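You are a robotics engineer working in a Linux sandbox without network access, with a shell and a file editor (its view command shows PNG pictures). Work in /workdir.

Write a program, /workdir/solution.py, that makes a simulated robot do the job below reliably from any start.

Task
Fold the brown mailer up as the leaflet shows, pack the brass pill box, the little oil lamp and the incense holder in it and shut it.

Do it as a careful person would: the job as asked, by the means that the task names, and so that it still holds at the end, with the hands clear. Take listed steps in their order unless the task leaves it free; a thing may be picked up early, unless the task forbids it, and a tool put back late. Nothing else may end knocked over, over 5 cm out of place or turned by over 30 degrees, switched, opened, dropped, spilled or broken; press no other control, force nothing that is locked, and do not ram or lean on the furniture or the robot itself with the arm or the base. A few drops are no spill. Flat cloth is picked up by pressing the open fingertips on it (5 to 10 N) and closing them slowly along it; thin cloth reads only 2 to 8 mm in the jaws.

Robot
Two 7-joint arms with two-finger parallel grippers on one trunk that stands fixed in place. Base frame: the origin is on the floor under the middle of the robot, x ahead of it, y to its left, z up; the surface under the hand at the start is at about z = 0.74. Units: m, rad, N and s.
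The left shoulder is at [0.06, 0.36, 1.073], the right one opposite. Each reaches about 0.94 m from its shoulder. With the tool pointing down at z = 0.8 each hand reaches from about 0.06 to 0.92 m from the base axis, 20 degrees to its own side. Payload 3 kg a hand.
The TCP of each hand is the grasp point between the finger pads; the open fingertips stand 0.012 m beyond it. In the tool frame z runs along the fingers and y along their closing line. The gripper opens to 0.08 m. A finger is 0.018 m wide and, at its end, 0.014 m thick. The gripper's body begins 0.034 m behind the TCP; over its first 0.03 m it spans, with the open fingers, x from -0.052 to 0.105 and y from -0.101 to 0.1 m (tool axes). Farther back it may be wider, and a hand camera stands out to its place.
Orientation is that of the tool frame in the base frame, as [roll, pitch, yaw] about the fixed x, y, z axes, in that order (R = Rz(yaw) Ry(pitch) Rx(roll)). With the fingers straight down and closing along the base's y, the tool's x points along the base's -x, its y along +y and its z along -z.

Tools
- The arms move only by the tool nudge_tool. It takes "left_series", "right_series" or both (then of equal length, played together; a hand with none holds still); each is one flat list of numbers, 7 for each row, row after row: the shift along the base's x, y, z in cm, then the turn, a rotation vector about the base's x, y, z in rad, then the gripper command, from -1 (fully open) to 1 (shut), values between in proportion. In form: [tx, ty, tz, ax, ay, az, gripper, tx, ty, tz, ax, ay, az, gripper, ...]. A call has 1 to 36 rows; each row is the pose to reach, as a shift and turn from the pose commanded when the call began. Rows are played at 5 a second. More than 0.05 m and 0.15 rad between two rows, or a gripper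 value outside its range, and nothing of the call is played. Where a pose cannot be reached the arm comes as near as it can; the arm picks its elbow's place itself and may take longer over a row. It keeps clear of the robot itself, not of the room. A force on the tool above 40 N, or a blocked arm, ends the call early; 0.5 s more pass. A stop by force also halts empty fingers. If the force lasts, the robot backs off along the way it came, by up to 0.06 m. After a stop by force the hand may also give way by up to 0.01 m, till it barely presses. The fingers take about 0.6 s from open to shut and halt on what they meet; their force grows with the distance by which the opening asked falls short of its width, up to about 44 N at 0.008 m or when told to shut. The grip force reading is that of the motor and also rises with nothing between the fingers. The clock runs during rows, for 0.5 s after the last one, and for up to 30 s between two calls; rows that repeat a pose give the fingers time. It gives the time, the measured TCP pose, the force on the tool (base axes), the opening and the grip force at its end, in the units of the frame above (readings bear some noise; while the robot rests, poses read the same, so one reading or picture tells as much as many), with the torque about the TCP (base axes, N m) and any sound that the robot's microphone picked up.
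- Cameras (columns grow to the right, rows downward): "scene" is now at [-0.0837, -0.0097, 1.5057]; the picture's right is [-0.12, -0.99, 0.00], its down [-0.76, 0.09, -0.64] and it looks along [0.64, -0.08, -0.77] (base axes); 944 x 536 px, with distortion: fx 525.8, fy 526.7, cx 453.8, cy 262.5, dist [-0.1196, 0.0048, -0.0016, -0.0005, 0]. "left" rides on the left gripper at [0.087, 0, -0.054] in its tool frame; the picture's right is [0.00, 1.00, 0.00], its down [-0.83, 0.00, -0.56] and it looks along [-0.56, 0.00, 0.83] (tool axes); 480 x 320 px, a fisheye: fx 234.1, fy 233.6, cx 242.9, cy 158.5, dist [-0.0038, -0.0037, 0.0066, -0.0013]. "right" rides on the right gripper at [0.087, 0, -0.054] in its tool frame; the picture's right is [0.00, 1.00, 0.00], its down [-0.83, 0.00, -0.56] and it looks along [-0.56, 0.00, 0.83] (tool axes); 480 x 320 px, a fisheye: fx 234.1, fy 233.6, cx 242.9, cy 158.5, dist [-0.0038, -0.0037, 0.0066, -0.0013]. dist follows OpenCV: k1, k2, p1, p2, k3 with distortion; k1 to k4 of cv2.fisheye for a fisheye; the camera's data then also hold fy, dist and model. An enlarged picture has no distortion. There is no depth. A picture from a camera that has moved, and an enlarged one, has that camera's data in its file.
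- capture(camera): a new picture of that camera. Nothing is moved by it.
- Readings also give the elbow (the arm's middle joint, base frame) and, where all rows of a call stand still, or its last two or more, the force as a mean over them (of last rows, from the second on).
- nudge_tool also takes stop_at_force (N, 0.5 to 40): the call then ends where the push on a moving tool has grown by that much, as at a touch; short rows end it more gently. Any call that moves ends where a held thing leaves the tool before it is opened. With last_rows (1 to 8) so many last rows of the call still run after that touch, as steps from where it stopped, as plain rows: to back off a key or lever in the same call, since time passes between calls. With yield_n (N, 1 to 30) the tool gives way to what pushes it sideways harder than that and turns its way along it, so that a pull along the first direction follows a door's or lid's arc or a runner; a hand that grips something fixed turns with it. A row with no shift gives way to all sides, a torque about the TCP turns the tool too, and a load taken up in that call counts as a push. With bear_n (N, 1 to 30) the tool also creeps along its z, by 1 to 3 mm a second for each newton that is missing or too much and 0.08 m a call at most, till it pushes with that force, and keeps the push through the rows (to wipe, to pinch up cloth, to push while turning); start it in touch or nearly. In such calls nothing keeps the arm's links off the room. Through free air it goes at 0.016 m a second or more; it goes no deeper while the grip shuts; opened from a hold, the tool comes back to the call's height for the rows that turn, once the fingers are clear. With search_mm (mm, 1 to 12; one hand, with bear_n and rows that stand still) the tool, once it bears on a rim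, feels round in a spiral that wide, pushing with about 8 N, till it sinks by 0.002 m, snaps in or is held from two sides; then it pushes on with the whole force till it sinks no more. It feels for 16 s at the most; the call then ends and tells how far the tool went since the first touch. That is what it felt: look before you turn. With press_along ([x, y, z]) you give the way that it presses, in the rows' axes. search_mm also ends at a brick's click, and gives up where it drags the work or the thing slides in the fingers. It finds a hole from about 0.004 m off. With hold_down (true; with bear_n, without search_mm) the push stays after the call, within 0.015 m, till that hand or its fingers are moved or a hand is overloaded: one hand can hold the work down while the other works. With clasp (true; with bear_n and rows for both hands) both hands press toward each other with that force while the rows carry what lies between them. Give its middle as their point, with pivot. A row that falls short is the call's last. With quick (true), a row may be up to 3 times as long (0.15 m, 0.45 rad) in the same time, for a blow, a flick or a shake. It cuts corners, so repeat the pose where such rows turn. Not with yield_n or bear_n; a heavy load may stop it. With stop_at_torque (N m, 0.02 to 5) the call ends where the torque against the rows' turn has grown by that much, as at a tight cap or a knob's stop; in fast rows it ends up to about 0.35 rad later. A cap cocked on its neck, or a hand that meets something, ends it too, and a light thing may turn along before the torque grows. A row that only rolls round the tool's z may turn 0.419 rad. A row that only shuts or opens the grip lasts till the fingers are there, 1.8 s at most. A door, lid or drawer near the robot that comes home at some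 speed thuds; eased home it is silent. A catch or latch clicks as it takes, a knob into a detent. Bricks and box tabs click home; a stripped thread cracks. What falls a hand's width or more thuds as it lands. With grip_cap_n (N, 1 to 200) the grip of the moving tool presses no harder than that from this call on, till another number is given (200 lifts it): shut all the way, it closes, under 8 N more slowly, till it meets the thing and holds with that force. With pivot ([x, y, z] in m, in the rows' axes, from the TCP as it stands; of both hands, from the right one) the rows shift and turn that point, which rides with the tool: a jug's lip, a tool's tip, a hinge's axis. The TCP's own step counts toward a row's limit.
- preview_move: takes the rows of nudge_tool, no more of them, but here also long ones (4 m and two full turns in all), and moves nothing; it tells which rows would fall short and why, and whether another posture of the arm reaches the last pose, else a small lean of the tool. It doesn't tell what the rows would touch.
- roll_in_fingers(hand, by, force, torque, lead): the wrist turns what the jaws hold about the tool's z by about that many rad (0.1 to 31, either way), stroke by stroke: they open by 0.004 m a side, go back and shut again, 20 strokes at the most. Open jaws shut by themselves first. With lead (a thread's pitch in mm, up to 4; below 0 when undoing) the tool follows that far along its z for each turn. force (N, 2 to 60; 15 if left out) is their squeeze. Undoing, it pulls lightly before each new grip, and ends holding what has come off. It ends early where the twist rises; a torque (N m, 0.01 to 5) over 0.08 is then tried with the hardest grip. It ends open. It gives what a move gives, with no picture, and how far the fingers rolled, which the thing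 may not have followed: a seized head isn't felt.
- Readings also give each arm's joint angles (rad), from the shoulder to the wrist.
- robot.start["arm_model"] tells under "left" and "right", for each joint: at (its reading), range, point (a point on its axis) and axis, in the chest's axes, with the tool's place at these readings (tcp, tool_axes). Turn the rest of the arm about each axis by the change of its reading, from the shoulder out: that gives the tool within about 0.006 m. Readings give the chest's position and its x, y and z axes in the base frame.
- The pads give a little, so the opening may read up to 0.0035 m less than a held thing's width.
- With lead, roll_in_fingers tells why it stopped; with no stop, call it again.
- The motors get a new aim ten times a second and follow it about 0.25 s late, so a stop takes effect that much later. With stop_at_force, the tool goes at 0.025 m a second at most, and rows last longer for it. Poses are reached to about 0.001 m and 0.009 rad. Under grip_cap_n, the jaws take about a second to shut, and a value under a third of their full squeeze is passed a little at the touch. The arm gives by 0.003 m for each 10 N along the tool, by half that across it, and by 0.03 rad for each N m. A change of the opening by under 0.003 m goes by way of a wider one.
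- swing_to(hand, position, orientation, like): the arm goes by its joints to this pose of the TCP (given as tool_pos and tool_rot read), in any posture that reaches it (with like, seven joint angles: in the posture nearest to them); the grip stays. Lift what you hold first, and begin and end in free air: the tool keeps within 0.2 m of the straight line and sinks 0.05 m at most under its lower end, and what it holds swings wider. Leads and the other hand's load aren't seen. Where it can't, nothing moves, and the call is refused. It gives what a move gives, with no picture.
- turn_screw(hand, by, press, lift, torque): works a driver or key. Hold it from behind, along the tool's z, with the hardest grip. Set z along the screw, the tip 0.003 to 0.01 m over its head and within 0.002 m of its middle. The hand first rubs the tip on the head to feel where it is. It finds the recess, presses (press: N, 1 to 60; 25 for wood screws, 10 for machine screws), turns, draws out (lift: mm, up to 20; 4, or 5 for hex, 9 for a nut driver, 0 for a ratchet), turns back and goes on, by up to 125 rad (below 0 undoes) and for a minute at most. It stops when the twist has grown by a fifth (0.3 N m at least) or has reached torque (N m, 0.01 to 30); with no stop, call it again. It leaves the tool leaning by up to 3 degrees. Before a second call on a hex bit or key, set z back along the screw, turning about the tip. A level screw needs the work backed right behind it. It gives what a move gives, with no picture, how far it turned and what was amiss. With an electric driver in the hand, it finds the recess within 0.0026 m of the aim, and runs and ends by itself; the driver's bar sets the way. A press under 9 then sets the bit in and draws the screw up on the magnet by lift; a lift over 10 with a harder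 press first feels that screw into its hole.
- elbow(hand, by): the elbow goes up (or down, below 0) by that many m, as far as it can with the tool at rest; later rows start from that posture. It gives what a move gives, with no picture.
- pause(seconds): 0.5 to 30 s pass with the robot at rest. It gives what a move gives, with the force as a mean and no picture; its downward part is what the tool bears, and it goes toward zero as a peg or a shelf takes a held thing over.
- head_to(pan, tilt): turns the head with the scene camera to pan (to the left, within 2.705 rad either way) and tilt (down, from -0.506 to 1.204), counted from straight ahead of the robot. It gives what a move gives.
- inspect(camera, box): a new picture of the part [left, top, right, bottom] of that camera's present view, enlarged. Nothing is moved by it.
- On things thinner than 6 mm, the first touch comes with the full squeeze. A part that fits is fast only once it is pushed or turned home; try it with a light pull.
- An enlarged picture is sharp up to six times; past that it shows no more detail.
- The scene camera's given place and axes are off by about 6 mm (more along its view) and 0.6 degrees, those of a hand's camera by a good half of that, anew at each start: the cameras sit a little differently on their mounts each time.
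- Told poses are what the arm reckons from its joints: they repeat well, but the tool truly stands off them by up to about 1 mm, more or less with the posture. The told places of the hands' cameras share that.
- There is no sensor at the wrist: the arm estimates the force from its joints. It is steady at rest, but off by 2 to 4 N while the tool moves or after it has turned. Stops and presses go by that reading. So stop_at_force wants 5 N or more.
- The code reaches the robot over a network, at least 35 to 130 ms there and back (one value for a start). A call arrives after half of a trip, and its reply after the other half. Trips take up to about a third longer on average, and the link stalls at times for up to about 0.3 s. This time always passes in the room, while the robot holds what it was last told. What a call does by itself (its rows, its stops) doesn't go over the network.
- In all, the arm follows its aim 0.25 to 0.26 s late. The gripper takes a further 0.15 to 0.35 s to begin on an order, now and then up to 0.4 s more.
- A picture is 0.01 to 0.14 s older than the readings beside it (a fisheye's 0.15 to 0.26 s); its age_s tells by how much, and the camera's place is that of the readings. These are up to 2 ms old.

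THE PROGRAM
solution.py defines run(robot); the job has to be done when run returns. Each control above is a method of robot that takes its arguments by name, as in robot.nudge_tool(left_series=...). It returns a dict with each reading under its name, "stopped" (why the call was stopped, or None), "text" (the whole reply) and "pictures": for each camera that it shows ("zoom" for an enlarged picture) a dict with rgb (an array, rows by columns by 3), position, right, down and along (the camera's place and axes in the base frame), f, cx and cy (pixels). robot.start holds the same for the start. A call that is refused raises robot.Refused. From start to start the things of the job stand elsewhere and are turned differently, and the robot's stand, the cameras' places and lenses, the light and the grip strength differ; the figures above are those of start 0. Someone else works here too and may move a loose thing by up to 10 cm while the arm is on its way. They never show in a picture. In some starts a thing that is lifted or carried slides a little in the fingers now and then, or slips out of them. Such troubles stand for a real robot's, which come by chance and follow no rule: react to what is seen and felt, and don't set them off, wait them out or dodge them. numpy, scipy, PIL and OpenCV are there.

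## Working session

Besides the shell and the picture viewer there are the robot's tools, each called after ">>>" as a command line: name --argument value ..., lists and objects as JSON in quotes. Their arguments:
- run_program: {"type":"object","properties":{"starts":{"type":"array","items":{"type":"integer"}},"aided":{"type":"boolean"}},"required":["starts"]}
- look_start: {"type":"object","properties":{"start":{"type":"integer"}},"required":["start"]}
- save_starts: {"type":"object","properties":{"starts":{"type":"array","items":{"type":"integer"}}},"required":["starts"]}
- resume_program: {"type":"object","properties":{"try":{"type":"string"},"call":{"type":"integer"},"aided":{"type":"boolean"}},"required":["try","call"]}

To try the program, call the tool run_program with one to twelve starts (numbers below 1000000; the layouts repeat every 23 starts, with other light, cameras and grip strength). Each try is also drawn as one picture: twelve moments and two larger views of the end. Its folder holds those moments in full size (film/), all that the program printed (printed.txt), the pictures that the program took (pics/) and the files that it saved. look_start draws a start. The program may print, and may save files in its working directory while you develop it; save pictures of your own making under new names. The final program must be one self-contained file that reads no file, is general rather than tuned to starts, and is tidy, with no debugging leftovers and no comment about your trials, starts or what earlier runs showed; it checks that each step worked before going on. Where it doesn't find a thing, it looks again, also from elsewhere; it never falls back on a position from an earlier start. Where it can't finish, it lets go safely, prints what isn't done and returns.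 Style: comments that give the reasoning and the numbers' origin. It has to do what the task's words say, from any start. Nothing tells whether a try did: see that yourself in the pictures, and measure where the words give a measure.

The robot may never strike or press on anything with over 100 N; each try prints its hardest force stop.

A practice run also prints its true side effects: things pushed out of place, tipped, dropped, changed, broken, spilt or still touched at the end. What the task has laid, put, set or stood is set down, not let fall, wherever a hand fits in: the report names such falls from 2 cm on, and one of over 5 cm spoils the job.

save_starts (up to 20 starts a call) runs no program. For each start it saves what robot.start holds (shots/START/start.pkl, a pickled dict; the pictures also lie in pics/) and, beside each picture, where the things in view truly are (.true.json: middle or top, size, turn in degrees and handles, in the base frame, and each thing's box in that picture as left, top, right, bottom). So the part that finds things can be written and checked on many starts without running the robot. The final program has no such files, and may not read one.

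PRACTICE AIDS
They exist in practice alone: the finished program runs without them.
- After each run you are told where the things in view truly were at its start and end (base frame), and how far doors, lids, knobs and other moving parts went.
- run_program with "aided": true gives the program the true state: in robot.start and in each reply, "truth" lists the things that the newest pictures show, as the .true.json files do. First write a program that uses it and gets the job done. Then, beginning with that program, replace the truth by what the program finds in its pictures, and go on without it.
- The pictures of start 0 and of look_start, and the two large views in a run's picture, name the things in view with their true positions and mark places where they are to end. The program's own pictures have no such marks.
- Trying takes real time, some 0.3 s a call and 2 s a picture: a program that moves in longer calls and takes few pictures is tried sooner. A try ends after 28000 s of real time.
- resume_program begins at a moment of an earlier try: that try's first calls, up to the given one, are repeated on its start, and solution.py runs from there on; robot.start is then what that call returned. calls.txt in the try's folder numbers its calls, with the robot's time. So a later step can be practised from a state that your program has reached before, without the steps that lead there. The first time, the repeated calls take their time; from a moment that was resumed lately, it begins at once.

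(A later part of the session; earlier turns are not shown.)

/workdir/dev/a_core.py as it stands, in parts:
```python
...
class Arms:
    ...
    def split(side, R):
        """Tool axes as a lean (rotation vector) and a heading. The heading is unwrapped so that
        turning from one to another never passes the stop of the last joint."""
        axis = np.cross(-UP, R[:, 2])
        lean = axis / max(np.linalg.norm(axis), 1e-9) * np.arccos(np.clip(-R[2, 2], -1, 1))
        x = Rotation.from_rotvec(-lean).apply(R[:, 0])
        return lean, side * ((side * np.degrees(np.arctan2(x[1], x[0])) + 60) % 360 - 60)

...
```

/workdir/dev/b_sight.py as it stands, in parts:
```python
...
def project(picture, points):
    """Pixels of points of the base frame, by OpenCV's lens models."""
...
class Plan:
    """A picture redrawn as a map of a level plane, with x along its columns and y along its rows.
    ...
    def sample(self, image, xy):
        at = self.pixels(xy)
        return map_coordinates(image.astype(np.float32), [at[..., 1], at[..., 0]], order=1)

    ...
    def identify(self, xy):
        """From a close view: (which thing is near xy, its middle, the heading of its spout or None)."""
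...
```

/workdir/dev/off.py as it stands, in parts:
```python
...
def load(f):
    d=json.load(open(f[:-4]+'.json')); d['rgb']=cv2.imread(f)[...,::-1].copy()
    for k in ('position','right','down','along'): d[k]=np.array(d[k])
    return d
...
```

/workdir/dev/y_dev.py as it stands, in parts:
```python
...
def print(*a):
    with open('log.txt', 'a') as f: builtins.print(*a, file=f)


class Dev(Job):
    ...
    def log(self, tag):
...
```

```bash
cd /workdir; cat dev/e_fold.py
```

```text
class Folding(Handling):
    """The moves that fold the mailer. Creases spring back to three fifths of their largest fold,
    so each is folded well beyond where it is to stay."""

    def work_place(self):
        """Where the blank is folded: before the robot, square to the table's edge and jutting over it."""
        x, slope = self.plan.front_edge()
        return Frame(x + HALF_DEPTH + WALL - OVERHANG, 0, -np.degrees(slope))

    def slide_to(self, target):
        """Slide the flat blank to the target frame. A shut hand in each of two opposite corners
        between an ear and a side panel holds it in every direction without any friction."""
        axes = {side: aim(side, 180) for side in HAND}

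        def corner(side, gap, z):
            sign = -1 if side == front else 1
            return np.array([sign * (HALF_DEPTH + FINGER_WIDTH / 2 + gap),
                             side * (EAR_EDGE + FINGER_THICK + gap - 0.001), TIP + z])
        front = RIGHT if self.box.yaw > 0 else LEFT     # this front corner is well on the table
        for _ in range(3):
            self.go({s: self.over(s, corner(s, 0.018, 0), axes[s], SHUT) + [STAY] * 2 for s in HAND})
            plan, expected = self.view_hand(front, self.box.to_base([0.08, 0, 0]), 0.36, 0.002), self.box
            self.box, _, share = plan.fit(plan.search(plan.fill([self.table_top]), self.box, {}, range(-20, 21, 4), 0.12), {})
            self.seen(self.box, {}, (), share)
            if self.box.near(expected, 0.03, 4):
                break
        # Fingertips that scrape along the table trip the force stop, so they glide at half the card's height.
        z = 0.0017
        self.go({s: [(corner(s, 0.018, 0.05), axes[s], None), (corner(s, 0.018, 0.006), None, None), STAY] for s in HAND})
        self.go({s: [(corner(s, 0.018, z), None, None), STAY] for s in HAND}, step=0.002)
        self.go({s: [(corner(s, 0, z), None, None)] for s in HAND}, step=0.005)
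        start = self.box
        # The last turn is pushed by way of the side panels, whose long lever leaves the least play.
        beyond = Frame(target.x, target.y, target.yaw + front * 3)
        frames = [start.toward(beyond, t) for t in np.linspace(0.1, 1, 10)] + [beyond.toward(target, 0.5), target]
        self.go({s: [(start.from_base(frame.to_base(corner(s, 0, z))), turn("z", frame.yaw - start.yaw) @ axes[s], None)
                     for frame in frames] + [STAY] for s in HAND}, step=0.01)
        self.box = target
        self.log('z %s' % [round((self.position(s)[2] - TABLE - TIP) * 1e3, 1) for s in HAND])
        self.go({s: [(corner(s, 0.005, 0.004), None, None), (corner(s, 0.005, 0.03), None, None)] for s in HAND}, step=0.01)

    def line_up(self):
        """The hands place the blank more exactly than the scene camera sees, so the camera is
        corrected by it, till the blank is seen where it was put and where it belongs."""
        for _ in range(7):
            self.make_room(self.work_place())
            target = self.work_place()
            try:
                self.slide_to(target)
            except Stopped as why:
                print("trying again:", why)
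                self.withdraw()
                self.look()
                continue
            self.look()
            agreed = self.box.near(target, 0.004, 1.5)
            if self.box.near(target, 0.035, 3):
                self.calibrate(target)
            if agreed and self.box.near(self.work_place(), 0.004, 1.5):
                return self.make_room(target)
        raise Failed("the blank does not lie at the table's edge")

    def fold_front_wall(self):
        """The wall's edge overhangs the table. The right hand comes up under it, leaning so that
        the edge rests on the fingers' slope, and carries it over while the left holds the floor."""
        R, width = aim(RIGHT, 180, back=-35), 0.06      # the open fingers span the thumb notch

        def pusher(angle):
            along = np.array([-np.cos(np.radians(angle)), 0, np.sin(np.radians(angle))])
            outward = np.array([-along[2], 0, along[0]])
            edge = np.array([-HALF_DEPTH, 0, CARD / 2]) + WALL * along + CARD / 2 * outward
            # Up to 55 degrees the edge lies 12 mm up the fingers; then their tips push the wall's face.
            inward = R[:, 2] if angle < 55 else -along
            return edge + 0.012 * inward - R @ [-FINGER_WIDTH / 2, 0, TIP], R, width
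        flat = self.folds.get("front wall", 0) < 25     # else there is room under its edge already
        if flat and not self.box.near(self.work_place(), 0.006, 2):
            self.line_up()
        first = 0 if flat else 20
        p = pusher(first)[0] - flat * 0.022 * UP
        # The wrist leans only before the robot's middle; nearer its shoulder the elbow can't bend enough.
        self.go({RIGHT: self.over(RIGHT, [-0.06, 0], aim(RIGHT, 180), width) + [
            (p + [0.02, 0, 0.1], R, width), (p + [-0.02, 0, 0.05], R, width), (p + [-0.02, 0, 0], R, width)]})
        self.press(LEFT, 0.02, 0, aim(LEFT, 0, back=18), width, 0.005)
        self.go({RIGHT: [(p, R, width)]})
        self.go({RIGHT: [pusher(a) for a in (*range(first, 100, 5), *range(102, 155, 4))] + SETTING}, step=0.006); self.log('over')
        self.go({RIGHT: [pusher(a) for a in range(150, 60, -8)]})
        self.let_go(LEFT)
        self.go({RIGHT: [(self.at(RIGHT) + [-0.01, 0, 0.03], None, None), (np.array([-0.09, -0.03, CLEAR]), aim(RIGHT, 180), None)],
                 LEFT: [(self.at(LEFT) + 0.07 * UP, None, None), (np.array([0.02, 0.25, CLEAR]), aim(LEFT, 60), None)]})

    def pinch(self, side, p, R):
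        """Shut the fingers on a single layer of card at (p, R)."""
        self.go({side: [(p, R, 0.015), STAY, (p, R, SHUT)] + [STAY] * 4})
        if not 0.0015 < self.width(side) < 0.005:
            raise Stopped("the fingers missed the card")

    def pinch_front_wall(self, side, v, out=0):
        """Take the front wall between the fingers; this stands it upright and draws the blank in line."""
        R, p = aim(side, 90, out=out), np.array([-HALF_DEPTH, v, 0.05])
        self.go({side: self.over(side, p - [0.008, 0, 0], R, 0.06) + [(p - [0.008, 0, 0], R, 0.06), STAY]})
        self.pinch(side, p, R)
        return p, R

    @staticmethod
    def rolled(p, R, pivot, angle):
        """The way point at which a hand that pinches at (p, R) has rolled the blank about the line v = pivot."""
        edge, roll = np.array([0, pivot, 0]), turn("u", angle)
        return edge + roll @ (p - edge), roll @ R, SHUT

    def fold_back_wall(self):
        """The left hand tips the blank up by its front wall, so that the right hand can reach
        under the lid's wing from the side and, as a level peg, carry lid and back wall over."""
        R_peg = aim(RIGHT, 270, out=80)

        def peg(angle, v=-0.107):
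            reach = np.interp(angle, [50, 100], [0.136, 0.122])
            along = np.array([np.cos(np.radians(angle)), 0, np.sin(np.radians(angle))])
            outward = np.array([along[2], 0, -along[0]])
            half = abs(outward[0]) * FINGER_THICK + abs(outward[2]) * FINGER_WIDTH / 2
            tips = np.array([HALF_DEPTH, v, CARD / 2]) + reach * along + (half + CARD / 2) * outward
            return tips - TIP * R_peg[:, 2], R_peg, SHUT
        R_hook = aim(RIGHT, 270, out=45)
        hook = standing(R_hook, SHUT, 0.187, -WING_EDGE + 0.01, 0.003)
        self.go({RIGHT: self.over(RIGHT, [0.0, -0.3], aim(RIGHT, 180), SHUT, 0.16) + [(hook + [0, -0.04, 0.1], R_hook, SHUT)]})
        if self.folds.get("back wall", 0) < 35:
            p, R = self.pinch_front_wall(LEFT, 0.03)
            self.go({LEFT: [self.rolled(p, R, PANEL_EDGE, -8), STAY]}, step=0.01)
            self.go({RIGHT: [(hook + [0, -0.04, 0], None, None), (hook, None, None), STAY]})
            self.go({RIGHT: [peg(30), STAY], LEFT: [(p, R, SHUT)]}, step=0.008); self.log('peg')
            self.go({LEFT: [(None, None, 0.05), STAY, STAY]})
            # The fresh crease is stiff, and only a hand on the floor keeps the blank from tipping.
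            self.press(LEFT, -0.012, 0, aim(LEFT, 180, back=-10), 0.06, 0.005)
            self.go({RIGHT: [peg(a) for a in range(35, 101, 5)] + [STAY] * 20}); self.log('100')
            self.go({RIGHT: [peg(a) for a in range(95, 34, -5)]})
            self.let_go(LEFT)
        else:
            self.go({RIGHT: [peg(30, -0.18), peg(30)]})
        # Beyond upright the lid sweeps over the floor, so the side panel is held instead.
        self.press(LEFT, 0, 0.2, aim(LEFT, 90, out=18), 0.074, 0.008)
        self.go({RIGHT: [peg(a) for a in (*range(40, 131, 5), 134, 138, 142)] + SETTING}); self.log('over')
        self.go({RIGHT: [peg(a) for a in range(140, 64, -5)] + [peg(65, -0.2)]})
        self.let_go(LEFT)

    def hold_front_wall(self, side):
        """Pinch the front wall near this side, leaning out to leave the other hand room."""
        walled = self.folds.get(HAND[side] + " side wall", 0) > 45
        p, R = self.pinch_front_wall(side, side * (0.05 if walled else 0.07), out=30)
        self.go({side: [(p - 0.001 * UP, R, SHUT)]})
        self.pressing.add(side)
        return p, R

    def release_front_wall(self, side):
        self.pressing.discard(side)
        here = self.at(side)
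        # The wrist stands up on the way out, or it would come too near its own shoulder.
        self.go({side: [(None, None, 0.045), STAY, STAY, (here + [0, side * 0.03, 0.05], None, None),
                        (here + [0, side * 0.2, 0.1], aim(side, 90), None)]})

    def fold_ears(self, side):
        """Swing both ears of this side far into the box, each with one finger of the open hand."""
        def finger(end, R, toward, angle, radius, back=0.0):
            """The finger that lies toward the given direction, against the outside of the front
            (end -1) or back (1) ear at this angle."""
            a = np.radians(angle)
            along, outward = np.array([-end * np.sin(a), side * np.cos(a), 0]), np.array([end * np.cos(a), side * np.sin(a), 0])
            corners = np.array([[x * FINGER_WIDTH / 2, y * FINGER_THICK / 2, 0] for x in (-1, 1) for y in (-1, 1)]) @ R.T
            tip = np.array([end * HALF_DEPTH + back, side * EAR_HINGE, 0.041]) + radius * along + (CARD / 2 - (corners @ outward).min()) * outward
            return tip - R @ [0, np.sign(R[:, 1] @ toward) * (OPEN + FINGER_THICK) / 2, TIP], R, OPEN

        def front(angle):
            return finger(-1, aim(side, 180), [0, -side, 0], angle, 0.036)

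        def back(angle):
            # The lid's wing overhangs this ear, so the hand leans out and passes beside the wing.
            return finger(1, aim(side, 270, back=-8, out=60), [1, 0, 0], angle, 0.045, np.interp(angle, [0, 90], [0.012, 0.004]))
        self.hold_front_wall(-side)
        start = front(-45)
        self.go({side: self.over(side, *start) + [start]})
        self.go({side: [front(a) for a in range(-40, 141, 10)] + SETTING}); self.log('fe')
        self.go({side: [front(a) for a in range(130, 59, -10)]})
        p, R, _ = start = back(-15)
        outside = p + [0, side * 0.045, 0]
        self.go({side: self.over(side, outside - [0.06, -side * 0.03, 0], R, OPEN, 0.11) + [(outside, R, None), start]})
        self.go({side: [back(a) for a in range(-10, 131, 10)] + SETTING}); self.log('be')
        self.go({side: [back(a) for a in range(120, 59, -10)] + [(back(60)[0] + [0, side * 0.06, 0.06], None, None)]})
        self.release_front_wall(-side)
        self.held_at = self.box

    def raise_side_wall(self, side):
        """The other hand rolls the blank by its front wall, so that this one gets under the side
        panel and stands it up."""
        R = turn("z", side * 12) @ aim(side, 270, out=45)

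        def hook(angle):
            a = np.radians(angle)
            along, outward = np.array([0, side * np.cos(a), np.sin(a)]), np.array([0, side * np.sin(a), -np.cos(a)])
            edge = np.array([-0.01, side * HALF_WIDTH, CARD / 2]) + (PANEL_EDGE - HALF_WIDTH) * along + CARD / 2 * outward
            return edge + 0.015 * (R[:, 2] if angle < 45 else -along) - R @ [FINGER_WIDTH / 2, 0, TIP], R, SHUT
        p, R_grip = self.hold_front_wall(-side)
        outside = hook(11)[0] + [0, side * 0.035, 0]
        # It rolls on its far edge till the near one is 0.04 m up.
        far_edge = HALF_WIDTH if self.folds.get(HAND[-side] + " side wall", 0) > 45 else PANEL_EDGE
        self.go({side: self.over(side, outside, R, SHUT) + [(outside, R, SHUT)]})
        self.go({-side: [self.rolled(p, R_grip, -side * far_edge, side * np.degrees(0.04 / (PANEL_EDGE + far_edge))), STAY]}, step=0.01)
        self.go({side: [hook(11), STAY]}, step=0.01)
        self.go({-side: [(p - 0.001 * UP, R_grip, SHUT)], side: [hook(20)]}, step=0.005); self.log('hooked')
        self.go({side: [hook(a) for a in range(25, 96, 5)] + [STAY] * 25}); self.log('95')
        self.go({side: [hook(a) for a in range(90, 44, -9)] + [(hook(45)[0] + [0, side * 0.04, 0.02], None, None)]})
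        self.release_front_wall(-side)
        self.held_at = self.box

    def lock_side_wall(self, side):
        """One finger rolls the inner wall over and down; then both pinch the double wall."""
        def fingers(pad, z, width=0.036, lean=0):
            """The inner finger's pad at |v| = pad, its tip at this height; the wrist leans inward."""
            R = aim(side, 180, back=-10, out=-lean)
            return np.array([0, side * pad, z]) + side * width / 2 * R[:, 1] - TIP * R[:, 2], R, width

        def prop(angle):
            """The other hand behind the flap, with the back wall at this angle."""
            R, a = aim(-side, 90, out=30), np.radians(angle)
            return np.array([HALF_DEPTH + 0.21 * np.cos(a) + 0.017, -side * 0.055, 0.208 * np.sin(a)]) - TIP * R[:, 2], R, SHUT

        def clicks(path, grip):
            with suppress(Stopped):                     # a press that is too hard just ends early
                self.go({side: path + [STAY] * 5}, step=0.002, grip_cap_n=grip)
            self.log('grip %d' % grip)
            return self.reading["text"].count("click")
        self.hold_front_wall(-side)
        start = fingers(0.225, 0.075)
        self.go({side: self.over(side, *start, height=0.14) + [start]})
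        self.go({side: [fingers(0.17, 0.085), fingers(0.125, 0.1)]}, step=0.008)
        self.go({side: [fingers(0.09, 0.098), fingers(0.078, 0.092), STAY]}, step=0.006); self.log('55')
        self.pressing.add(side)
        # A back wall that leans lifts its ear into the way of the wall top, so the other hand props it.
        self.release_front_wall(-side)
        p, R, _ = prop(58)
        outside = p - [0, side * 0.14, 0]
        self.go({-side: [(outside - [0.2, 0, 0], R, SHUT), (outside, None, None), prop(58)]})
        self.go({-side: [prop(a) for a in range(65, 96, 5)] + [STAY]}, step=0.01); self.log('propped')
        self.go({side: [fingers(0.071, 0.081), fingers(0.068, 0.067), fingers(0.068, 0.03)]}, step=0.005); self.log('135')
        heard = 0
        for lean in (12, 15, 12, 15):
            # The tabs scrape over the floor and lift the inner wall by 2.4 mm. Pads that close level
            # would hold it down by friction, so they close along its rising path.
            self.go({side: [fingers(0.07, 0.028, 0.036, lean), STAY, fingers(0.085, 0.029, 0.019, lean), STAY, STAY,
                            fingers(0.0975, 0.031, SHUT, lean)] + [STAY] * 4 + [fingers(0.095, 0.031, SHUT), STAY, STAY]},
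                    step=0.005, grip_cap_n=200); self.log('pinch')
            heard += self.reading["text"].count("click")
            if self.width(side) > 0.012:                # three layers of card are 9 mm
                continue
            # With a light grip the fingers slide down, till the hand's body presses the tabs into their slots.
            heard += clicks([STAY] * 4 + [fingers(0.095, 0.015, SHUT)], 7)
            for _ in range(2):
                if heard < 2:
                    heard += clicks([STAY], 200) + clicks([STAY], 5)
            if heard:
                break
            self.go({side: [fingers(0.095, 0.026, SHUT)]}, step=0.003)
        else:
            raise Failed("the tabs of the %s inner wall did not click" % HAND[side])
        clicks([fingers(0.095, 0.0135, SHUT)], 5)
        self.go({side: [fingers(0.095, 0.026, SHUT)]}, step=0.005)
        self.go({side: [(None, None, 0.035), STAY, STAY], -side: [prop(85), prop(75), (outside, None, None)]}, grip_cap_n=200)
        self.pressing.clear()
        self.go({side: [(self.at(side) + 0.08 * UP, None, None), (self.at(side) + [0, side * 0.15, 0.12], None, None)]}); self.log('free')

    @staticmethod
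    def on_lid(lid, along, off=0.0, flap=None):
        """A point this far along the lid (or, given its angle, along the flap) and off its middle plane."""
        hinge, Q = np.array([HALF_DEPTH, 0, 0.0642]), turn("v", -lid)
        if flap is not None:
            hinge, Q = hinge + Q @ [0, 0, 0.1098], turn("v", -lid - flap)
        return hinge + Q @ [off, 0, along]

    def fold_wing(self, side):
        """The other hand holds the upright lid by the top of its flap; a level peg sweeps the wing in."""
        def peg(angle):
            # Turned farther toward the robot, the arm's elbow would meet the trunk.
            R = turn("z", side * np.interp(angle, [30, 155], [0, 10])) @ aim(side, 270, out=75)
            a = np.radians(angle)
            along, outward = np.array([-np.sin(a), side * np.cos(a), 0]), np.array([np.cos(a), side * np.sin(a), 0])
            corners = tip_corners(R, SHUT)
            middle = corners.mean(0)
            tip = np.array([HALF_DEPTH, side * WING_HINGE, 0.133]) + 0.04 * along + (CARD / 2 - ((corners - middle) @ outward).min()) * outward
            return tip - middle, R, SHUT
        R_grip, grip = aim(-side, 90, out=30), np.array([HALF_DEPTH, -side * 0.05, 0.222])
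        above = grip - 0.08 * R_grip[:, 2]
        self.go({-side: self.over(-side, above - [0.05, side * 0.12, 0], R_grip, 0.06, above[2]) + [(above, R_grip, 0.06), (grip, R_grip, 0.06)]})
        self.pinch(-side, grip, R_grip)
        self.go({-side: [(grip - 0.001 * UP, R_grip, SHUT)]})
        self.pressing.add(-side)
        p, R, _ = start = peg(-20)
        outside = p + [0, side * 0.05, 0]
        self.go({side: self.over(side, outside + [-0.05, side * 0.08, 0], R, SHUT, 0.15) + [(outside, R, SHUT), start]})
        self.go({side: [peg(a) for a in (*range(-10, 111, 10), *range(118, 159, 8))] + SETTING}); self.log('wing')
        self.go({side: [peg(a) for a in range(150, 69, -10)] + [(peg(70)[0] + [0, side * 0.12, 0.03], None, None)]})
        self.pressing.clear()
        self.go({-side: [(None, None, 0.04), STAY, STAY, (above, None, None), (above - [0.03, side * 0.14, 0], None, None)]})

    def fold_flap(self, side):
        """Pinch the flap from the side and turn it to a right angle only: it is to stay springy,
        since its push against the front wall holds the lid shut."""
        def grip(flap, width, v=0.082, down=0.0):
            """The way point of a level hand at the side edge of the flap."""
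            return self.on_lid(0, 0.044, flap=flap) + [0, side * v, -down], turn("v", -flap) @ aim(side, 270, out=85), width
        outside = grip(0, 0.05, 0.19)
        self.go({side: self.over(side, *outside, outside[0][2]) + [grip(0, 0.05), STAY]})
        self.pinch(side, *grip(0, SHUT)[:2])
        self.go({side: [grip(a, SHUT, down=0.002) for a in range(0, 91, 5)] + SETTING}); self.log('f90')
        self.go({side: [grip(a, SHUT, down=0.001) for a in range(85, 54, -5)] + [grip(53, 0.016), STAY, STAY, STAY, grip(53, 0.016, 0.2)]}); self.log('f rest')

    def back_stop(self, side):
        """Hold a level hand behind the back wall, as the box is light enough to slide away."""
        R = turn("z", -side * 30) @ aim(side, 270, out=83)
        corners = tip_corners(R, SHUT)
        p = np.array([HALF_DEPTH + CARD / 2 - corners[:, 0].min(), side * 0.048, 0.051]) - TIP * R[:, 2] * [0, 1, 1]
        outside = p + [0.02, side * 0.12, 0]
        self.go({side: self.over(side, outside, R, SHUT) + [(outside, R, SHUT), (p + [0.02, 0, 0], R, SHUT), (p, R, SHUT)]}); self.log('backstop')
        self.pressing.add(side)

    def tuck_in(self, side):
        """One hand spans lid and flap. It bends the flap beyond square while it lowers the lid,
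        so that the flap's edge passes inside the front wall, and then presses the lid home."""
        R = aim(side, 90, back=-12)
        across, shift = turn("v", -12)[:, 0], -TIP * R[:, 2] - [0, side * 0.04, 0]

        def span(lid, flap, width=None, gap=0.0):
            """The near finger's edge on the flap; without a width, the far finger's edge on the lid."""
            # The finger slides up the flap as that sinks, so as to stay 5 mm above the front wall.
            near = self.on_lid(lid, min(0.036, self.on_lid(lid, 0, flap=flap)[2] - 0.071), CARD / 2 + gap, flap)
            if width is None:
                normal = turn("v", -lid)[:, 0]
                width = (self.on_lid(lid, 0, CARD / 2) - near) @ normal / (across @ normal)
            return near + width / 2 * across + shift, R, width

        def push(lid):
            """The far finger on one and the same spot of the lid: sliding would drag the box."""
            return self.on_lid(lid, 0.053, CARD / 2) - OPEN / 2 * across + shift, R, OPEN

        def lead(path, step):
            """The robot takes the soft card for a held thing, and stops when it seems to leave."""
            for point in path:
                for tries_left in (2, 1, 0):
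                    try:
                        self.go({side: [point]}, step=step)
                        break
                    except Stopped as why:
                        if "left the tool" not in str(why) or not tries_left:
                            raise
        self.back_stop(-side)
        lid, flap = self.folds.get("lid", 0), min(self.folds["flap"], 62)
        # With its flap outside, the lid springs back to 60 degrees or less.
        tucked = lid > 66
        p, _, width = push(lid - 10) if tucked else span(lid, flap, 0.06, 0.015)
        self.go({side: self.over(side, p + [0, side * 0.2, 0], R, width, 0.26) + [(p + 0.04 * UP, R, width), (p, R, width)]})
        if not tucked:
            way = ((lid, flap), (15, 60), (28, 70), (36, 80)) if lid < 20 else ((lid, flap), (lid - 4, flap + 10), (42, 80))
            lead([span(*angles, 0.06) for angles in way], 0.006); self.log('36/80')
            lead([span(40, 90, 0.05), span(44, 102)], 0.004); self.log('44/102')
            lead([span(48, 113), span(51, 121), span(58, 121), span(66, 117), span(72, 113)], 0.003); self.log('72/113')
            lead([push(73)], 0.002); self.log('let go')
        # The last degrees beyond shut are the arm's give under the 10 to 15 N that the flap's friction takes.
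        self.go({side: [push(angle) for angle in range(int(lid - 5) if tucked else 77, 93, 4)] + [push(95), STAY, STAY]}, step=0.003); self.log('95')
        self.go({side: [(self.at(side) + 0.06 * UP, None, None)]}, step=0.01); self.log('up')
        self.pressing.clear()
        self.go({-side: [(self.at(-side) + [0.02, -side * 0.03, 0], None, None), (self.at(-side) + [0.0, -side * 0.2, 0.08], None, None)]})
```

```bash
cd /workdir; cat dev/f_flow.py dev/y_dev.py dev/z_run.py dev/z_final.py dev/off.py dev/summ.py
```

```text
class Job(Folding):
    """The steps in the leaflet's order. A look at the mailer checks each of them."""

    def attempt(self, move, expected, least, from_left=()):
        """Make the move, which should leave the expected folds, till the panels named in least
        are seen folded at least that far; those in from_left need the view from the side."""
        for _ in range(3):
            try:
                move()
            except Stopped as why:
                print("trying again:", why)
                self.withdraw()
            self.folds.update(expected)
            self.look(*least)
            if from_left:
                self.folds.update({name: expected[name] for name in from_left})
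                self.look_from_left(*from_left)
            if all(self.folds[name] >= angle for name, angle in least.items()):
                return self.folds.update(expected)      # the creases repeat better than the pictures measure
        raise Failed("it springs back or is missed")

    def find(self):
        self.look()
        self.line_up()

    def front_wall(self):
        # Folding it far over presses its ears on the side panels, which bends them back a little.
        self.attempt(self.fold_front_wall, {"front wall": 87, "left front ear": -18, "right front ear": -18}, {"front wall": 50})

    def back_wall(self):
        self.attempt(self.fold_back_wall, {"back wall": 75}, {"back wall": 64})

    def ears(self):
        def both_sides():
            self.fold_ears(LEFT)
            self.fold_ears(RIGHT)
        front, back = (["left " + ear, "right " + ear] for ear in ("front ear", "back ear"))
        self.attempt(both_sides, dict.fromkeys(front + back, 80), {"back wall": 55, **dict.fromkeys(front + back, 50)}, front)

    def side_wall(self, side):
        wall, ears = HAND[side] + " side wall", [HAND[side] + " front ear", HAND[side] + " back ear"]
        self.attempt(partial(self.raise_side_wall, side), {wall: 48}, {wall: 38, "back wall": 0})
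        self.lock_side_wall(side)
        self.folds.update(dict.fromkeys([wall, HAND[side] + " wall top", HAND[side] + " inner wall", "front wall", "back wall", *ears], 90))
        self.look(wall)
        if self.folds[wall] < 78:
            raise Failed("the wall has sprung open")
        self.folds[wall] = 90

    def wings(self):
        for side, hand in HAND.items():
            self.attempt(partial(self.fold_wing, side), {hand + " wing": 93}, {hand + " wing": 75, "lid": -45})

    def flap(self):
        self.attempt(partial(self.fold_flap, LEFT), {"flap": 52}, {"flap": 35, "lid": -45})

    def lid(self):
        self.attempt(partial(self.tuck_in, LEFT), {"lid": 90, "flap": 90}, {"lid": 75}, ["lid"])

    def steps(self):
        return [("lining up the blank", self.find), ("the front wall", self.front_wall), ("the back wall", self.back_wall),
                ("the ears", self.ears), ("the right wall", partial(self.side_wall, RIGHT)),
                ("the left wall", partial(self.side_wall, LEFT)), ("packing", self.pack), ("the wings", self.wings),
                ("the flap", self.flap), ("shutting the lid", self.lid)]


import builtins


def print(*a):
    with open('log.txt', 'a') as f: builtins.print(*a, file=f)


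class Dev(Job):
    truth = {}; fresh = []; quiet = ()

    def note(self):
        T = self.reading.get('truth') or []
        self.fresh = [t['name'].replace('brown mailer ', '') for t in T]
        for n, t in zip(self.fresh, T): self.truth[n] = t

    def log(self, tag):
        self.note(); np.set_printoptions(precision=0, suppress=True, linewidth=200)
        f = lambda v: ','.join('%d' % round(x) for x in v)
        arms = ' '.join('%s F%s w%.0f' % (HAND[s][0], f(self.force(s) @ self.box.axes), self.width(s) * 1000) for s in HAND)
        line = [tag, '|', arms]
        if 'brown mailer' in self.truth:
            m = self.truth['brown mailer']
            ab = lambda n: ''.join(w[0] for w in n.split()) if n != 'lid' else n
            last = self.__dict__.setdefault('last', {})
            now = {n: self.truth[n]['now'] for n in sorted(self.fresh) if 'now' in self.truth[n] and abs(self.truth[n]['now'] - last.get(n, 0)) > 1.5}
            last.update(now)
            line += ['| box', f(self.box.from_base(m['centre'])[:2] * 1000), 'y%d' % round(m['yaw'] + 90 - self.box.yaw), 't%.0f' % m['tilt'] if m['tilt'] else '', *('%s=%.0f' % (ab(n), a) for n, a in now.items())]
        print(*line, *[l for l in self.reading.get('text', '').split('\n') if 'heard' in l], '#%d' % self.robot.n)

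    def seen(self, box, folds, free, share):
        self.note(); m = self.truth.get('brown mailer')
        err = 'err %.1f,%.1f,%.1f' % ((box.x - m['centre'][0]) * 1e3, (box.y - m['centre'][1]) * 1e3, box.yaw - m['yaw'] - 90) if m else ''
        print('seen %.3f,%.3f,%.1f' % (box.x, box.y, box.yaw), 'share %.2f' % share, err, *('%s=%.0f' % (n, folds[n]) for n in free), '#%d' % self.robot.n, 'q', [round(self.reading[h + '_joint angles'][i], 1) for h in ('left', 'right') for i in (0, 2)])

    def examined(self, views, error, xy):
        self.note(); t = [t for n, t in self.truth.items() if views[0][0] in n]
        print('exam', views[0][0], views[1][0] == views[0][0], xy.round(3).tolist(), 'cam', (error * 1e3).round(1).tolist(), 'err', t and ((xy - t[0]['centre'][:2]) * 1e3).round(1).tolist())


class Counted:
    def __init__(self, robot, n=0):
        self.r, self.n, self.start, self.Refused = robot, n, robot.start, robot.Refused

    def __getattr__(self, name):
        def call(**kw):
            self.n += 1
            try: r = getattr(self.r, name)(**kw)
            except self.Refused as e: print('!! refused #%d' % self.n, name, str(e)[:200]); raise
            if name == 'swing_to': print('swing', kw['hand'], np.round(r[kw['hand'] + '_joint angles'], 1).tolist(), '%.1f' % r['time'])
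            if r.get('stopped') or 'out of reach' in r.get('text', ''): print('!! #%d' % self.n, name, r.get('stopped'), [l[:200] for l in r['text'].split('\n') if 'reach' in l])
            return r
        return call


def preview(j, paths):
    series = {}
    for side, path in paths.items():
        p0, R0, _ = j.goal[side]
        series[HAND[side] + "_series"] = [float(n) for p, R, w in path for n in (*(j.box.to_base(p) - p0) * 100, *Rotation.from_matrix(j.box.axes @ R @ R0.T).as_rotvec(), 0)]
    try:
        return j.robot.preview_move(**series)["text"]
    except j.robot.Refused as e:
        return 'REF ' + str(e)


STAGE = [{}, {}, {"front wall": 87, "left front ear": -18, "right front ear": -18}, {"back wall": 75},
         {"left front ear": 82, "right front ear": 82, "left back ear": 75, "right back ear": 75, "back wall": 70},
         {"front wall": 90, "back wall": 90, **{"right " + n: 90 for n in ("front ear", "back ear", "side wall", "wall top", "inner wall")}},
         {"left " + n: 90 for n in ("front ear", "back ear", "side wall", "wall top", "inner wall")}, {}, {"left wing": 93, "right wing": 93}, {"flap": 52}]


def run(robot, first=FIRST, n=CALL):
    j = Dev(Counted(robot, n))
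    if first:
        for d in STAGE[:first + 1]: j.folds.update(d)
        j.box = Frame(0.5, 0, 0); j.look(); m = j.truth['brown mailer']; j.calibrate(Frame(*m['centre'][:2], m['yaw'] + 90))
    for name, step in j.steps()[first:LAST]:
        print('==', name, '#%d' % j.robot.n)
        try:
            step()
        except Failed as why:
            import traceback
            print('FAILED', name, why, '#%d' % j.robot.n, [f.name + ':%d' % f.lineno for f in traceback.extract_tb(why.__traceback__)][2:]); j.log('failed'); builtins.print('FAILED', name, why); return
    j.log('end'); builtins.print('done')


def run(robot):
    job = Job(robot)
    steps = job.steps()
    for done, (_, step) in enumerate(steps):
        try:
            step()
        except (Failed, robot.Refused) as why:
            print("Gave up:", why, "- not done:", ", ".join(name for name, _ in steps[done:]))
            with suppress(Failed, robot.Refused):
                job.withdraw()
                job.stand_back(LEFT, RIGHT)
            return
    print("The mailer is folded, packed and shut.")
import sys, json, glob, re, pickle
exec(''.join(open('/workdir/dev/'+f).read() for f in 'a_core.py b_sight.py c_job.py d_things.py e_fold.py f_flow.py'.split()))
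def load(f):
    d=json.load(open(f[:-4]+'.json')); d['rgb']=cv2.imread(f)[...,::-1].copy()
    for k in ('position','right','down','along'): d[k]=np.array(d[k])
    return d
def show(plan,ground,sils):
    e=plan.evidence(ground); im=np.dstack([(e>0)*160,(e<0)*120+(e>0)*120,(e>0)*200]).astype(np.uint8)
    im=cv2.resize(im,None,fx=2,fy=2,interpolation=cv2.INTER_NEAREST)
    for s,c in zip(sils,((255,255,0),(0,0,255),(255,255,255))):
        cv2.drawContours(im,cv2.findContours(cv2.resize(s.astype(np.uint8),None,fx=2,fy=2,interpolation=cv2.INTER_NEAREST),cv2.RETR_LIST,cv2.CHAIN_APPROX_NONE)[0],-1,c,1)
    return im
def left_looks(run):
    """(left picture, scene picture before, box, logged line)"""
    L=open(run+'/log.txt').read().split('\n'); pics=sorted(glob.glob(run+'/pics/*.png')); out=[]
    calls=[l.split()[0] for l in open(run+'/calls.txt') if 'capture' in l]; pics=[p for p in pics if '/000_' not in p]
    shots=[p for p in pics]
    for i,l in enumerate(L):
        if l.startswith('from left'):
            seen=[x for x in L[:i] if x.startswith('seen')][-1]
            out.append((l,Frame(*map(float,seen.split()[1].split(','))),int(l.split('#')[-1])))
    return out,pics,calls
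def at_call(run,n):
    calls=[l.split()[0] for l in open(run+'/calls.txt') if 'capture' in l]; pics=[p for p in sorted(glob.glob(run+'/pics/*.png')) if '/000_' not in p]
    i=calls.index(str(n)); return load(pics[i]), load([p for p in pics[:i+1] if 'scene' in p][-1])
import sys,glob,re
for run in sorted(glob.glob('/workdir/runs/%s_start*'%sys.argv[1]),key=lambda r:int(r.split('start')[-1])):
    L=open(run+'/log.txt').read().split('\n'); out=[];step=''
    for l in L:
        if l.startswith('=='): step=l[3:]
        if l.startswith(('!!','FAILED','trying')): print('   ',step,'|',l[:150])
    errs=[list(map(float,l.split()[5].split(','))) for l in L if l.startswith('seen') and ' err ' in l]
    print(run.split('/')[-1],'END' if any(l.startswith('end') for l in L) else 'FAIL','slides',sum(l.startswith('z [') for l in L),'swings',sum(l.startswith('swing') for l in L),'pinches',sum(l.startswith('pinch') for l in L),'tucks',sum(l.startswith('backstop') for l in L),'last',[l.split()[1] for l in L if l.startswith('seen')][-1],'err',errs[-4:-3])
```

View /workdir/runs/056_start16/pics/278_scene.png

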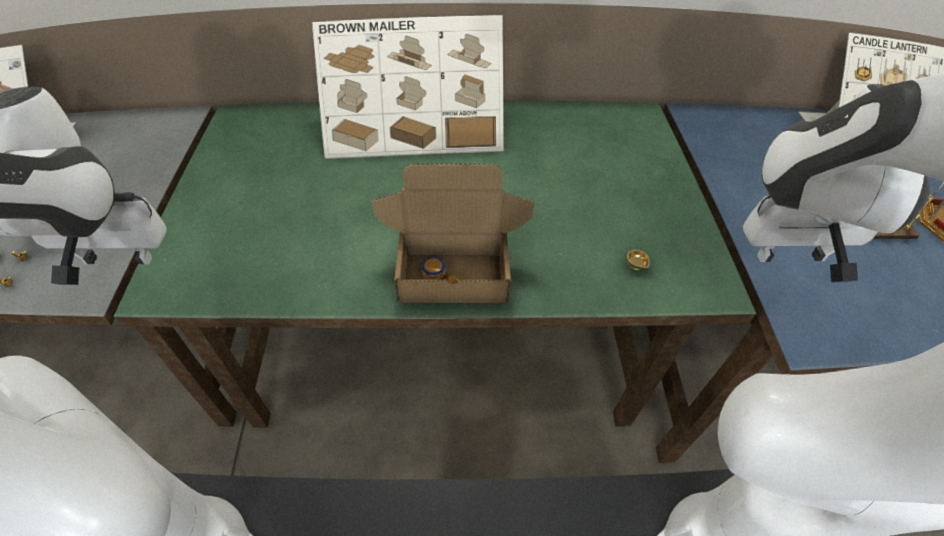

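```bash
cd /workdir; grep -n "exam\|==\|FAILED\|gripped" runs/056_start16/log.txt | cut -c1-170; tail -12 runs/056_start16/log.txt | cut -c1-200; ls runs/056_start16/pics | tail -12
```

```text
1:== lining up the blank #0
4:exam oil lamp False [0.581, -0.345] cam [2.1, 0.6] err [1.3, 2.9]
5:exam oil lamp False [0.583, -0.345] cam [1.7, -0.1] err [2.6, 3.0]
6:exam oil lamp False [0.582, -0.345] cam [1.6, -0.1] err [2.4, 2.9]
7:exam oil lamp False [0.582, -0.345] cam [1.6, -0.4] err [2.5, 3.3]
9:exam oil lamp False [0.581, -0.346] cam [2.3, 1.1] err [1.3, 2.4]
10:exam oil lamp False [0.582, -0.345] cam [1.9, 0.4] err [2.3, 2.7]
11:exam oil lamp False [0.582, -0.346] cam [1.7, 0.5] err [2.2, 2.5]
12:exam oil lamp False [0.582, -0.346] cam [1.5, 0.7] err [2.4, 2.3]
14:exam incense holder True [0.725, -0.265] cam [-0.0, 2.3] err [-1.0, -0.2]
15:gripped incense holder | l F0,0,-1 w80 r F1,-2,1 w39 | box -1,3 y0  #46
17:exam pill box True [0.645, 0.235] cam [-3.0, 1.9] err [0.9, -0.9]
18:gripped pill box | l F0,1,1 w43 r F-2,0,0 w80 | box -1,2 y0  #60
24:== the front wall #77
27:== the back wall #89
32:== the ears #109
41:== the right wall #139
55:== the left wall #172
69:== packing #205
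70:exam incense holder True [0.724, -0.328] cam [0.2, 2.1] err [-0.4, 0.5]
71:gripped incense holder | l F2,1,0 w80 r F2,0,2 w39 | box 3,-1 y-1  #212
74:exam pill box True [0.644, 0.329] cam [-2.5, 1.9] err [0.4, -1.1]
75:gripped pill box | l F0,-1,1 w43 r F2,0,-1 w80 | box 0,-1 y0  #228
78:FAILED packing not all things are found and packed #243 []
seen 0.534,0.004,-0.4 share 0.97 err -3.2,0.8,0.6 left side wall=88 #205 q [0.2, -0.7, -0.4, 0.0]
== packing #205
exam incense holder True [0.724, -0.328] cam [0.2, 2.1] err [-0.4, 0.5]
gripped incense holder | l F2,1,0 w80 r F2,0,2 w39 | box 3,-1 y-1  #212
down | l F2,0,2 w80 r F1,1,-1 w39 | box 3,-1 y-1  #216
seen 0.537,0.004,-0.6 share 0.97 err -0.2,1.1,0.4 lid=2 #221 q [0.2, -0.7, -0.4, -0.0]
exam pill box True [0.644, 0.329] cam [-2.5, 1.9] err [0.4, -1.1]
gripped pill box | l F0,-1,1 w43 r F2,0,-1 w80 | box 0,-1 y0  #228
down | l F0,-1,-1 w43 r F1,0,0 w80 | box 0,-1 y0  #232
seen 0.536,0.004,-0.6 share 0.97 err -0.6,1.2,0.4 lid=2 #237 q [0.6, -1.1, -0.4, -0.0]
FAILED packing not all things are found and packed #243 []
failed | l F0,-1,0 w80 r F0,-1,-2 w80 | box 1,-1 y0  #243
261_scene.json
261_scene.png
263_left.json
263_left.png
265_left.json
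265_left.png
278_scene.json
278_scene.png
280_left.json
280_left.png
283_right.json
283_right.png
```

```bash
cd /workdir; ls runs/056_start16/pics | head -30 | tr '\n' ' '; cat > dev/t11.py <<'E'
exec(open('/workdir/dev/off.py').read())
ps=[p for p in sorted(glob.glob('/workdir/runs/056_start16/pics/*right.png')) if '/000_' not in p][:2]
ims=[]
for p in ps:
    d=load(p); xy=np.array([0.581,-0.346]); pl=Plan(d,xy-0.05,xy+0.05,0.00025,0.015)
    px=project(d,np.dstack([pl.grid,np.full(pl.grid.shape[:2],pl.z)]))
    rgb=cv2.remap(d['rgb'],px,None,cv2.INTER_CUBIC)[...,::-1]
    ims.append(np.vstack([rgb,np.dstack([(pl.brown*255).astype(np.uint8)]*3)]))
    pl=Plan(d,xy-0.14,xy+0.14,0.001,0.015); print(p,pl.identify(xy))
cv2.imwrite('/tmp/a.png',np.hstack(ims))
E
python dev/t11.py
```

```text
000_left.json 000_left.png 000_right.json 000_right.png 000_scene.json 000_scene.png 003_scene.json 003_scene.png 005_right.json 005_right.png 008_right.json 008_right.png 010_right.json 010_right.png 013_right.json 013_right.png 015_right.json 015_right.png 018_right.json 018_right.png 020_right.json 020_right.png 023_right.json 023_right.png 025_scene.json 025_scene.png 027_right.json 027_right.png 030_right.json 030_right.png /workdir/runs/056_start16/pics/005_right.png ('oil lamp', array([ 0.58342633, -0.34568062]), np.float64(177.8442281878288))
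/workdir/runs/056_start16/pics/008_right.png ('incense holder', array([ 0.58273257, -0.34345061]), None)
```

View /tmp/a.png

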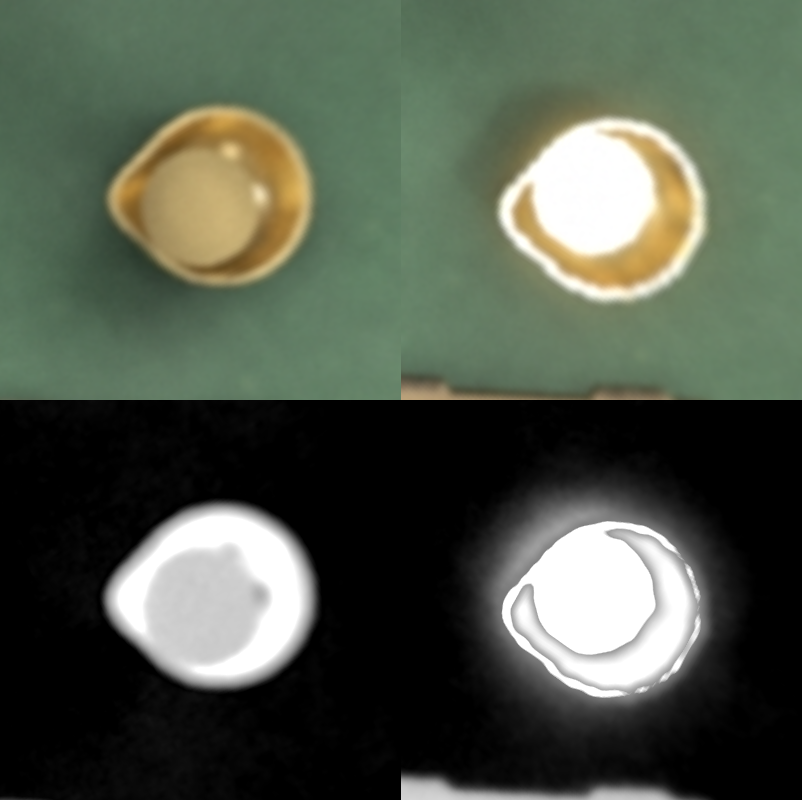

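```bash
cd /workdir; cat > dev/t12.py <<'E'
exec(open('/workdir/dev/off.py').read())
data=[]
for run in sorted(glob.glob('/workdir/runs/05[0-9]_start*')):
    try: L=open(run+'/log.txt').read().split('\n')
    except: continue
    ex=[]
    for l in L:
        m=re.match(r'exam (.*?) (True|False) \[(.*?)\] cam .* err \[(.*?)\]',l)
        if m: ex.append((m[1],np.array(eval(m[3])),np.array(eval(m[4]))))
    for p in sorted(glob.glob(run+'/pics/*.png')):
        if 'scene' in p or '/000_' in p: continue
        d=json.load(open(p[:-4]+'.json')); pos=np.array(d['position'])
        if abs(pos[2]-0.74-0.184)>0.004: continue
        tcp=pos[:2]+0.087*np.array(d['along'][:2])/np.linalg.norm(d['along'][:2])
        c=[(np.linalg.norm(tcp-e[1]),i) for i,e in enumerate(ex)]
        if c and min(c)[0]<0.06:
            e=ex[min(c)[1]]; data.append((p,e[0],e[1]-e[2]/1000))
pickle.dump(data,open('/workdir/dev/exams.pkl','wb'))
from collections import Counter; print(Counter(d[1] for d in data))
ims={}
for p,n,xy in data:
    d=load(p); pl=Plan(d,xy-0.045,xy+0.045,0.001,0.015)
    px=project(d,np.dstack([pl.grid,np.full(pl.grid.shape[:2],pl.z)]))
    rgb=cv2.remap(d['rgb'],px,None,cv2.INTER_CUBIC)[:90,:90,::-1]
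    ims.setdefault(n,[]).append(rgb)
rows=[]
for n,l in ims.items():
    l=sorted(l,key=lambda i:-(i.min(2)>240).sum()); k=len(l)
    pick=l[:14]+[l[i] for i in np.linspace(14,k-1,28).astype(int)]
    for r in range(3): rows.append(np.hstack(pick[14*r:14*r+14]))
cv2.imwrite('/tmp/a.png',np.vstack(rows))
E
python dev/t12.py
```

```text
Counter({'oil lamp': 162, 'pill box': 92, 'incense holder': 75})
```

View /tmp/a.png

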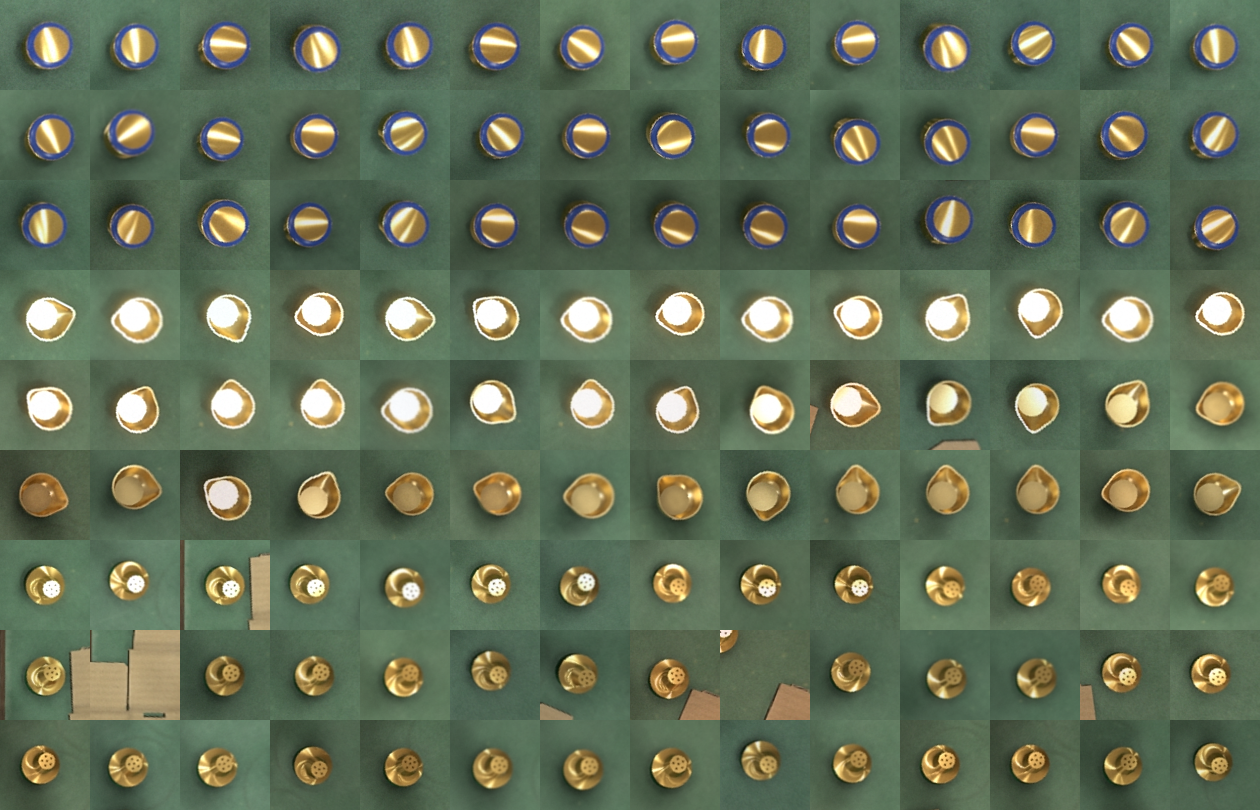

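```bash
cd /workdir; cat > dev/t13.py <<'E'
exec(open('/workdir/dev/off.py').read())
data=pickle.load(open('/workdir/dev/exams.pkl','rb'))
def ident(self,red,xy,mode):
    angles, radii = np.radians(np.arange(0, 360, 5)), np.arange(0.012, 0.04, 0.00025)
    rays = np.c_[np.cos(angles), np.sin(angles)]
    for _ in range(2):
        lines = xy + radii[:, None] * rays[:, None]
        b=self.sample(self.brown, lines)
        outside = b < 0.35
        ends = outside.any(1)
        if ends.mean() < 0.6: return None
        r=radii[outside.argmax(1)]
        if mode:
            drop=self.sample(red,lines-0.001*rays[:,None])-self.sample(red,lines+0.001*rays[:,None])
            drop=drop*(abs(radii-r[:,None]+0.002)<0.005)
            r=radii[drop.argmax(1)]
        rim = (xy + r[:, None] * rays)[ends]
        circle = least_squares(lambda q: np.linalg.norm(rim - q[:2], axis=1) - q[2], [*xy, 0.02], loss="cauchy", f_scale=0.0005)
        xy = circle.x[:2]
    bulge = np.maximum(circle.fun - 0.002, 0); sp=bulge @ (rim - xy)
    return circle.x[2]*1e3,np.count_nonzero(bulge),np.degrees(np.arctan2(sp[1],sp[0])),xy
out={}
for p,n,xy in data:
    if n=='pill box': continue
    d=load(p); pl=Plan(d,xy-0.06,xy+0.06,0.001,0.015)
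    if pl.sample(pl.brown,xy[None])[0]<0.5: continue
    px=project(d,np.dstack([pl.grid,np.full(pl.grid.shape[:2],pl.z)]))
    red=cv2.remap(cv2.GaussianBlur(d['rgb'].astype(np.float32),(0,0),0.6),px,None,cv2.INTER_LINEAR)[...,0]
    a,b=ident(pl,red,xy,0),ident(pl,red,xy,1)
    if a and b: out.setdefault(n,[]).append((a[0],a[1],b[0],b[1],(a[2]-b[2]+180)%360-180,np.linalg.norm(a[3]-b[3])*1e3))
np.set_printoptions(precision=1,suppress=True)
for n,o in out.items():
    o=np.array(o); print(n,len(o)); print(np.percentile(o,[0,2,10,50,90,98,100],axis=0))
E
python dev/t13.py
```

```text
oil lamp 162
[[  22.2    0.    21.4    7.  -178.3    0. ]
 [  22.4    0.    21.5    7.  -162.3    0.1]
 [  22.6    0.    21.7    8.    -5.9    0.1]
 [  23.4    9.    22.2    9.     0.4    0.4]
 [  25.7   11.    22.7    9.    94.8    3.3]
 [  26.2   17.8   22.9   10.    95.7    4.4]
 [  26.7   29.    23.1   10.   141.8    4.8]]
incense holder 71
[[19.7  0.  18.8  0.   0.   0. ]
 [19.8  0.  18.8  0.   0.   0. ]
 [19.9  0.  18.9  0.   0.   0. ]
 [20.2  0.  19.3  0.   0.   0.1]
 [20.7  0.  19.6  0.   0.   0.3]
 [20.9  0.  19.8  0.   0.   0.3]
 [21.1  0.  20.   0.   0.   0.4]]
```

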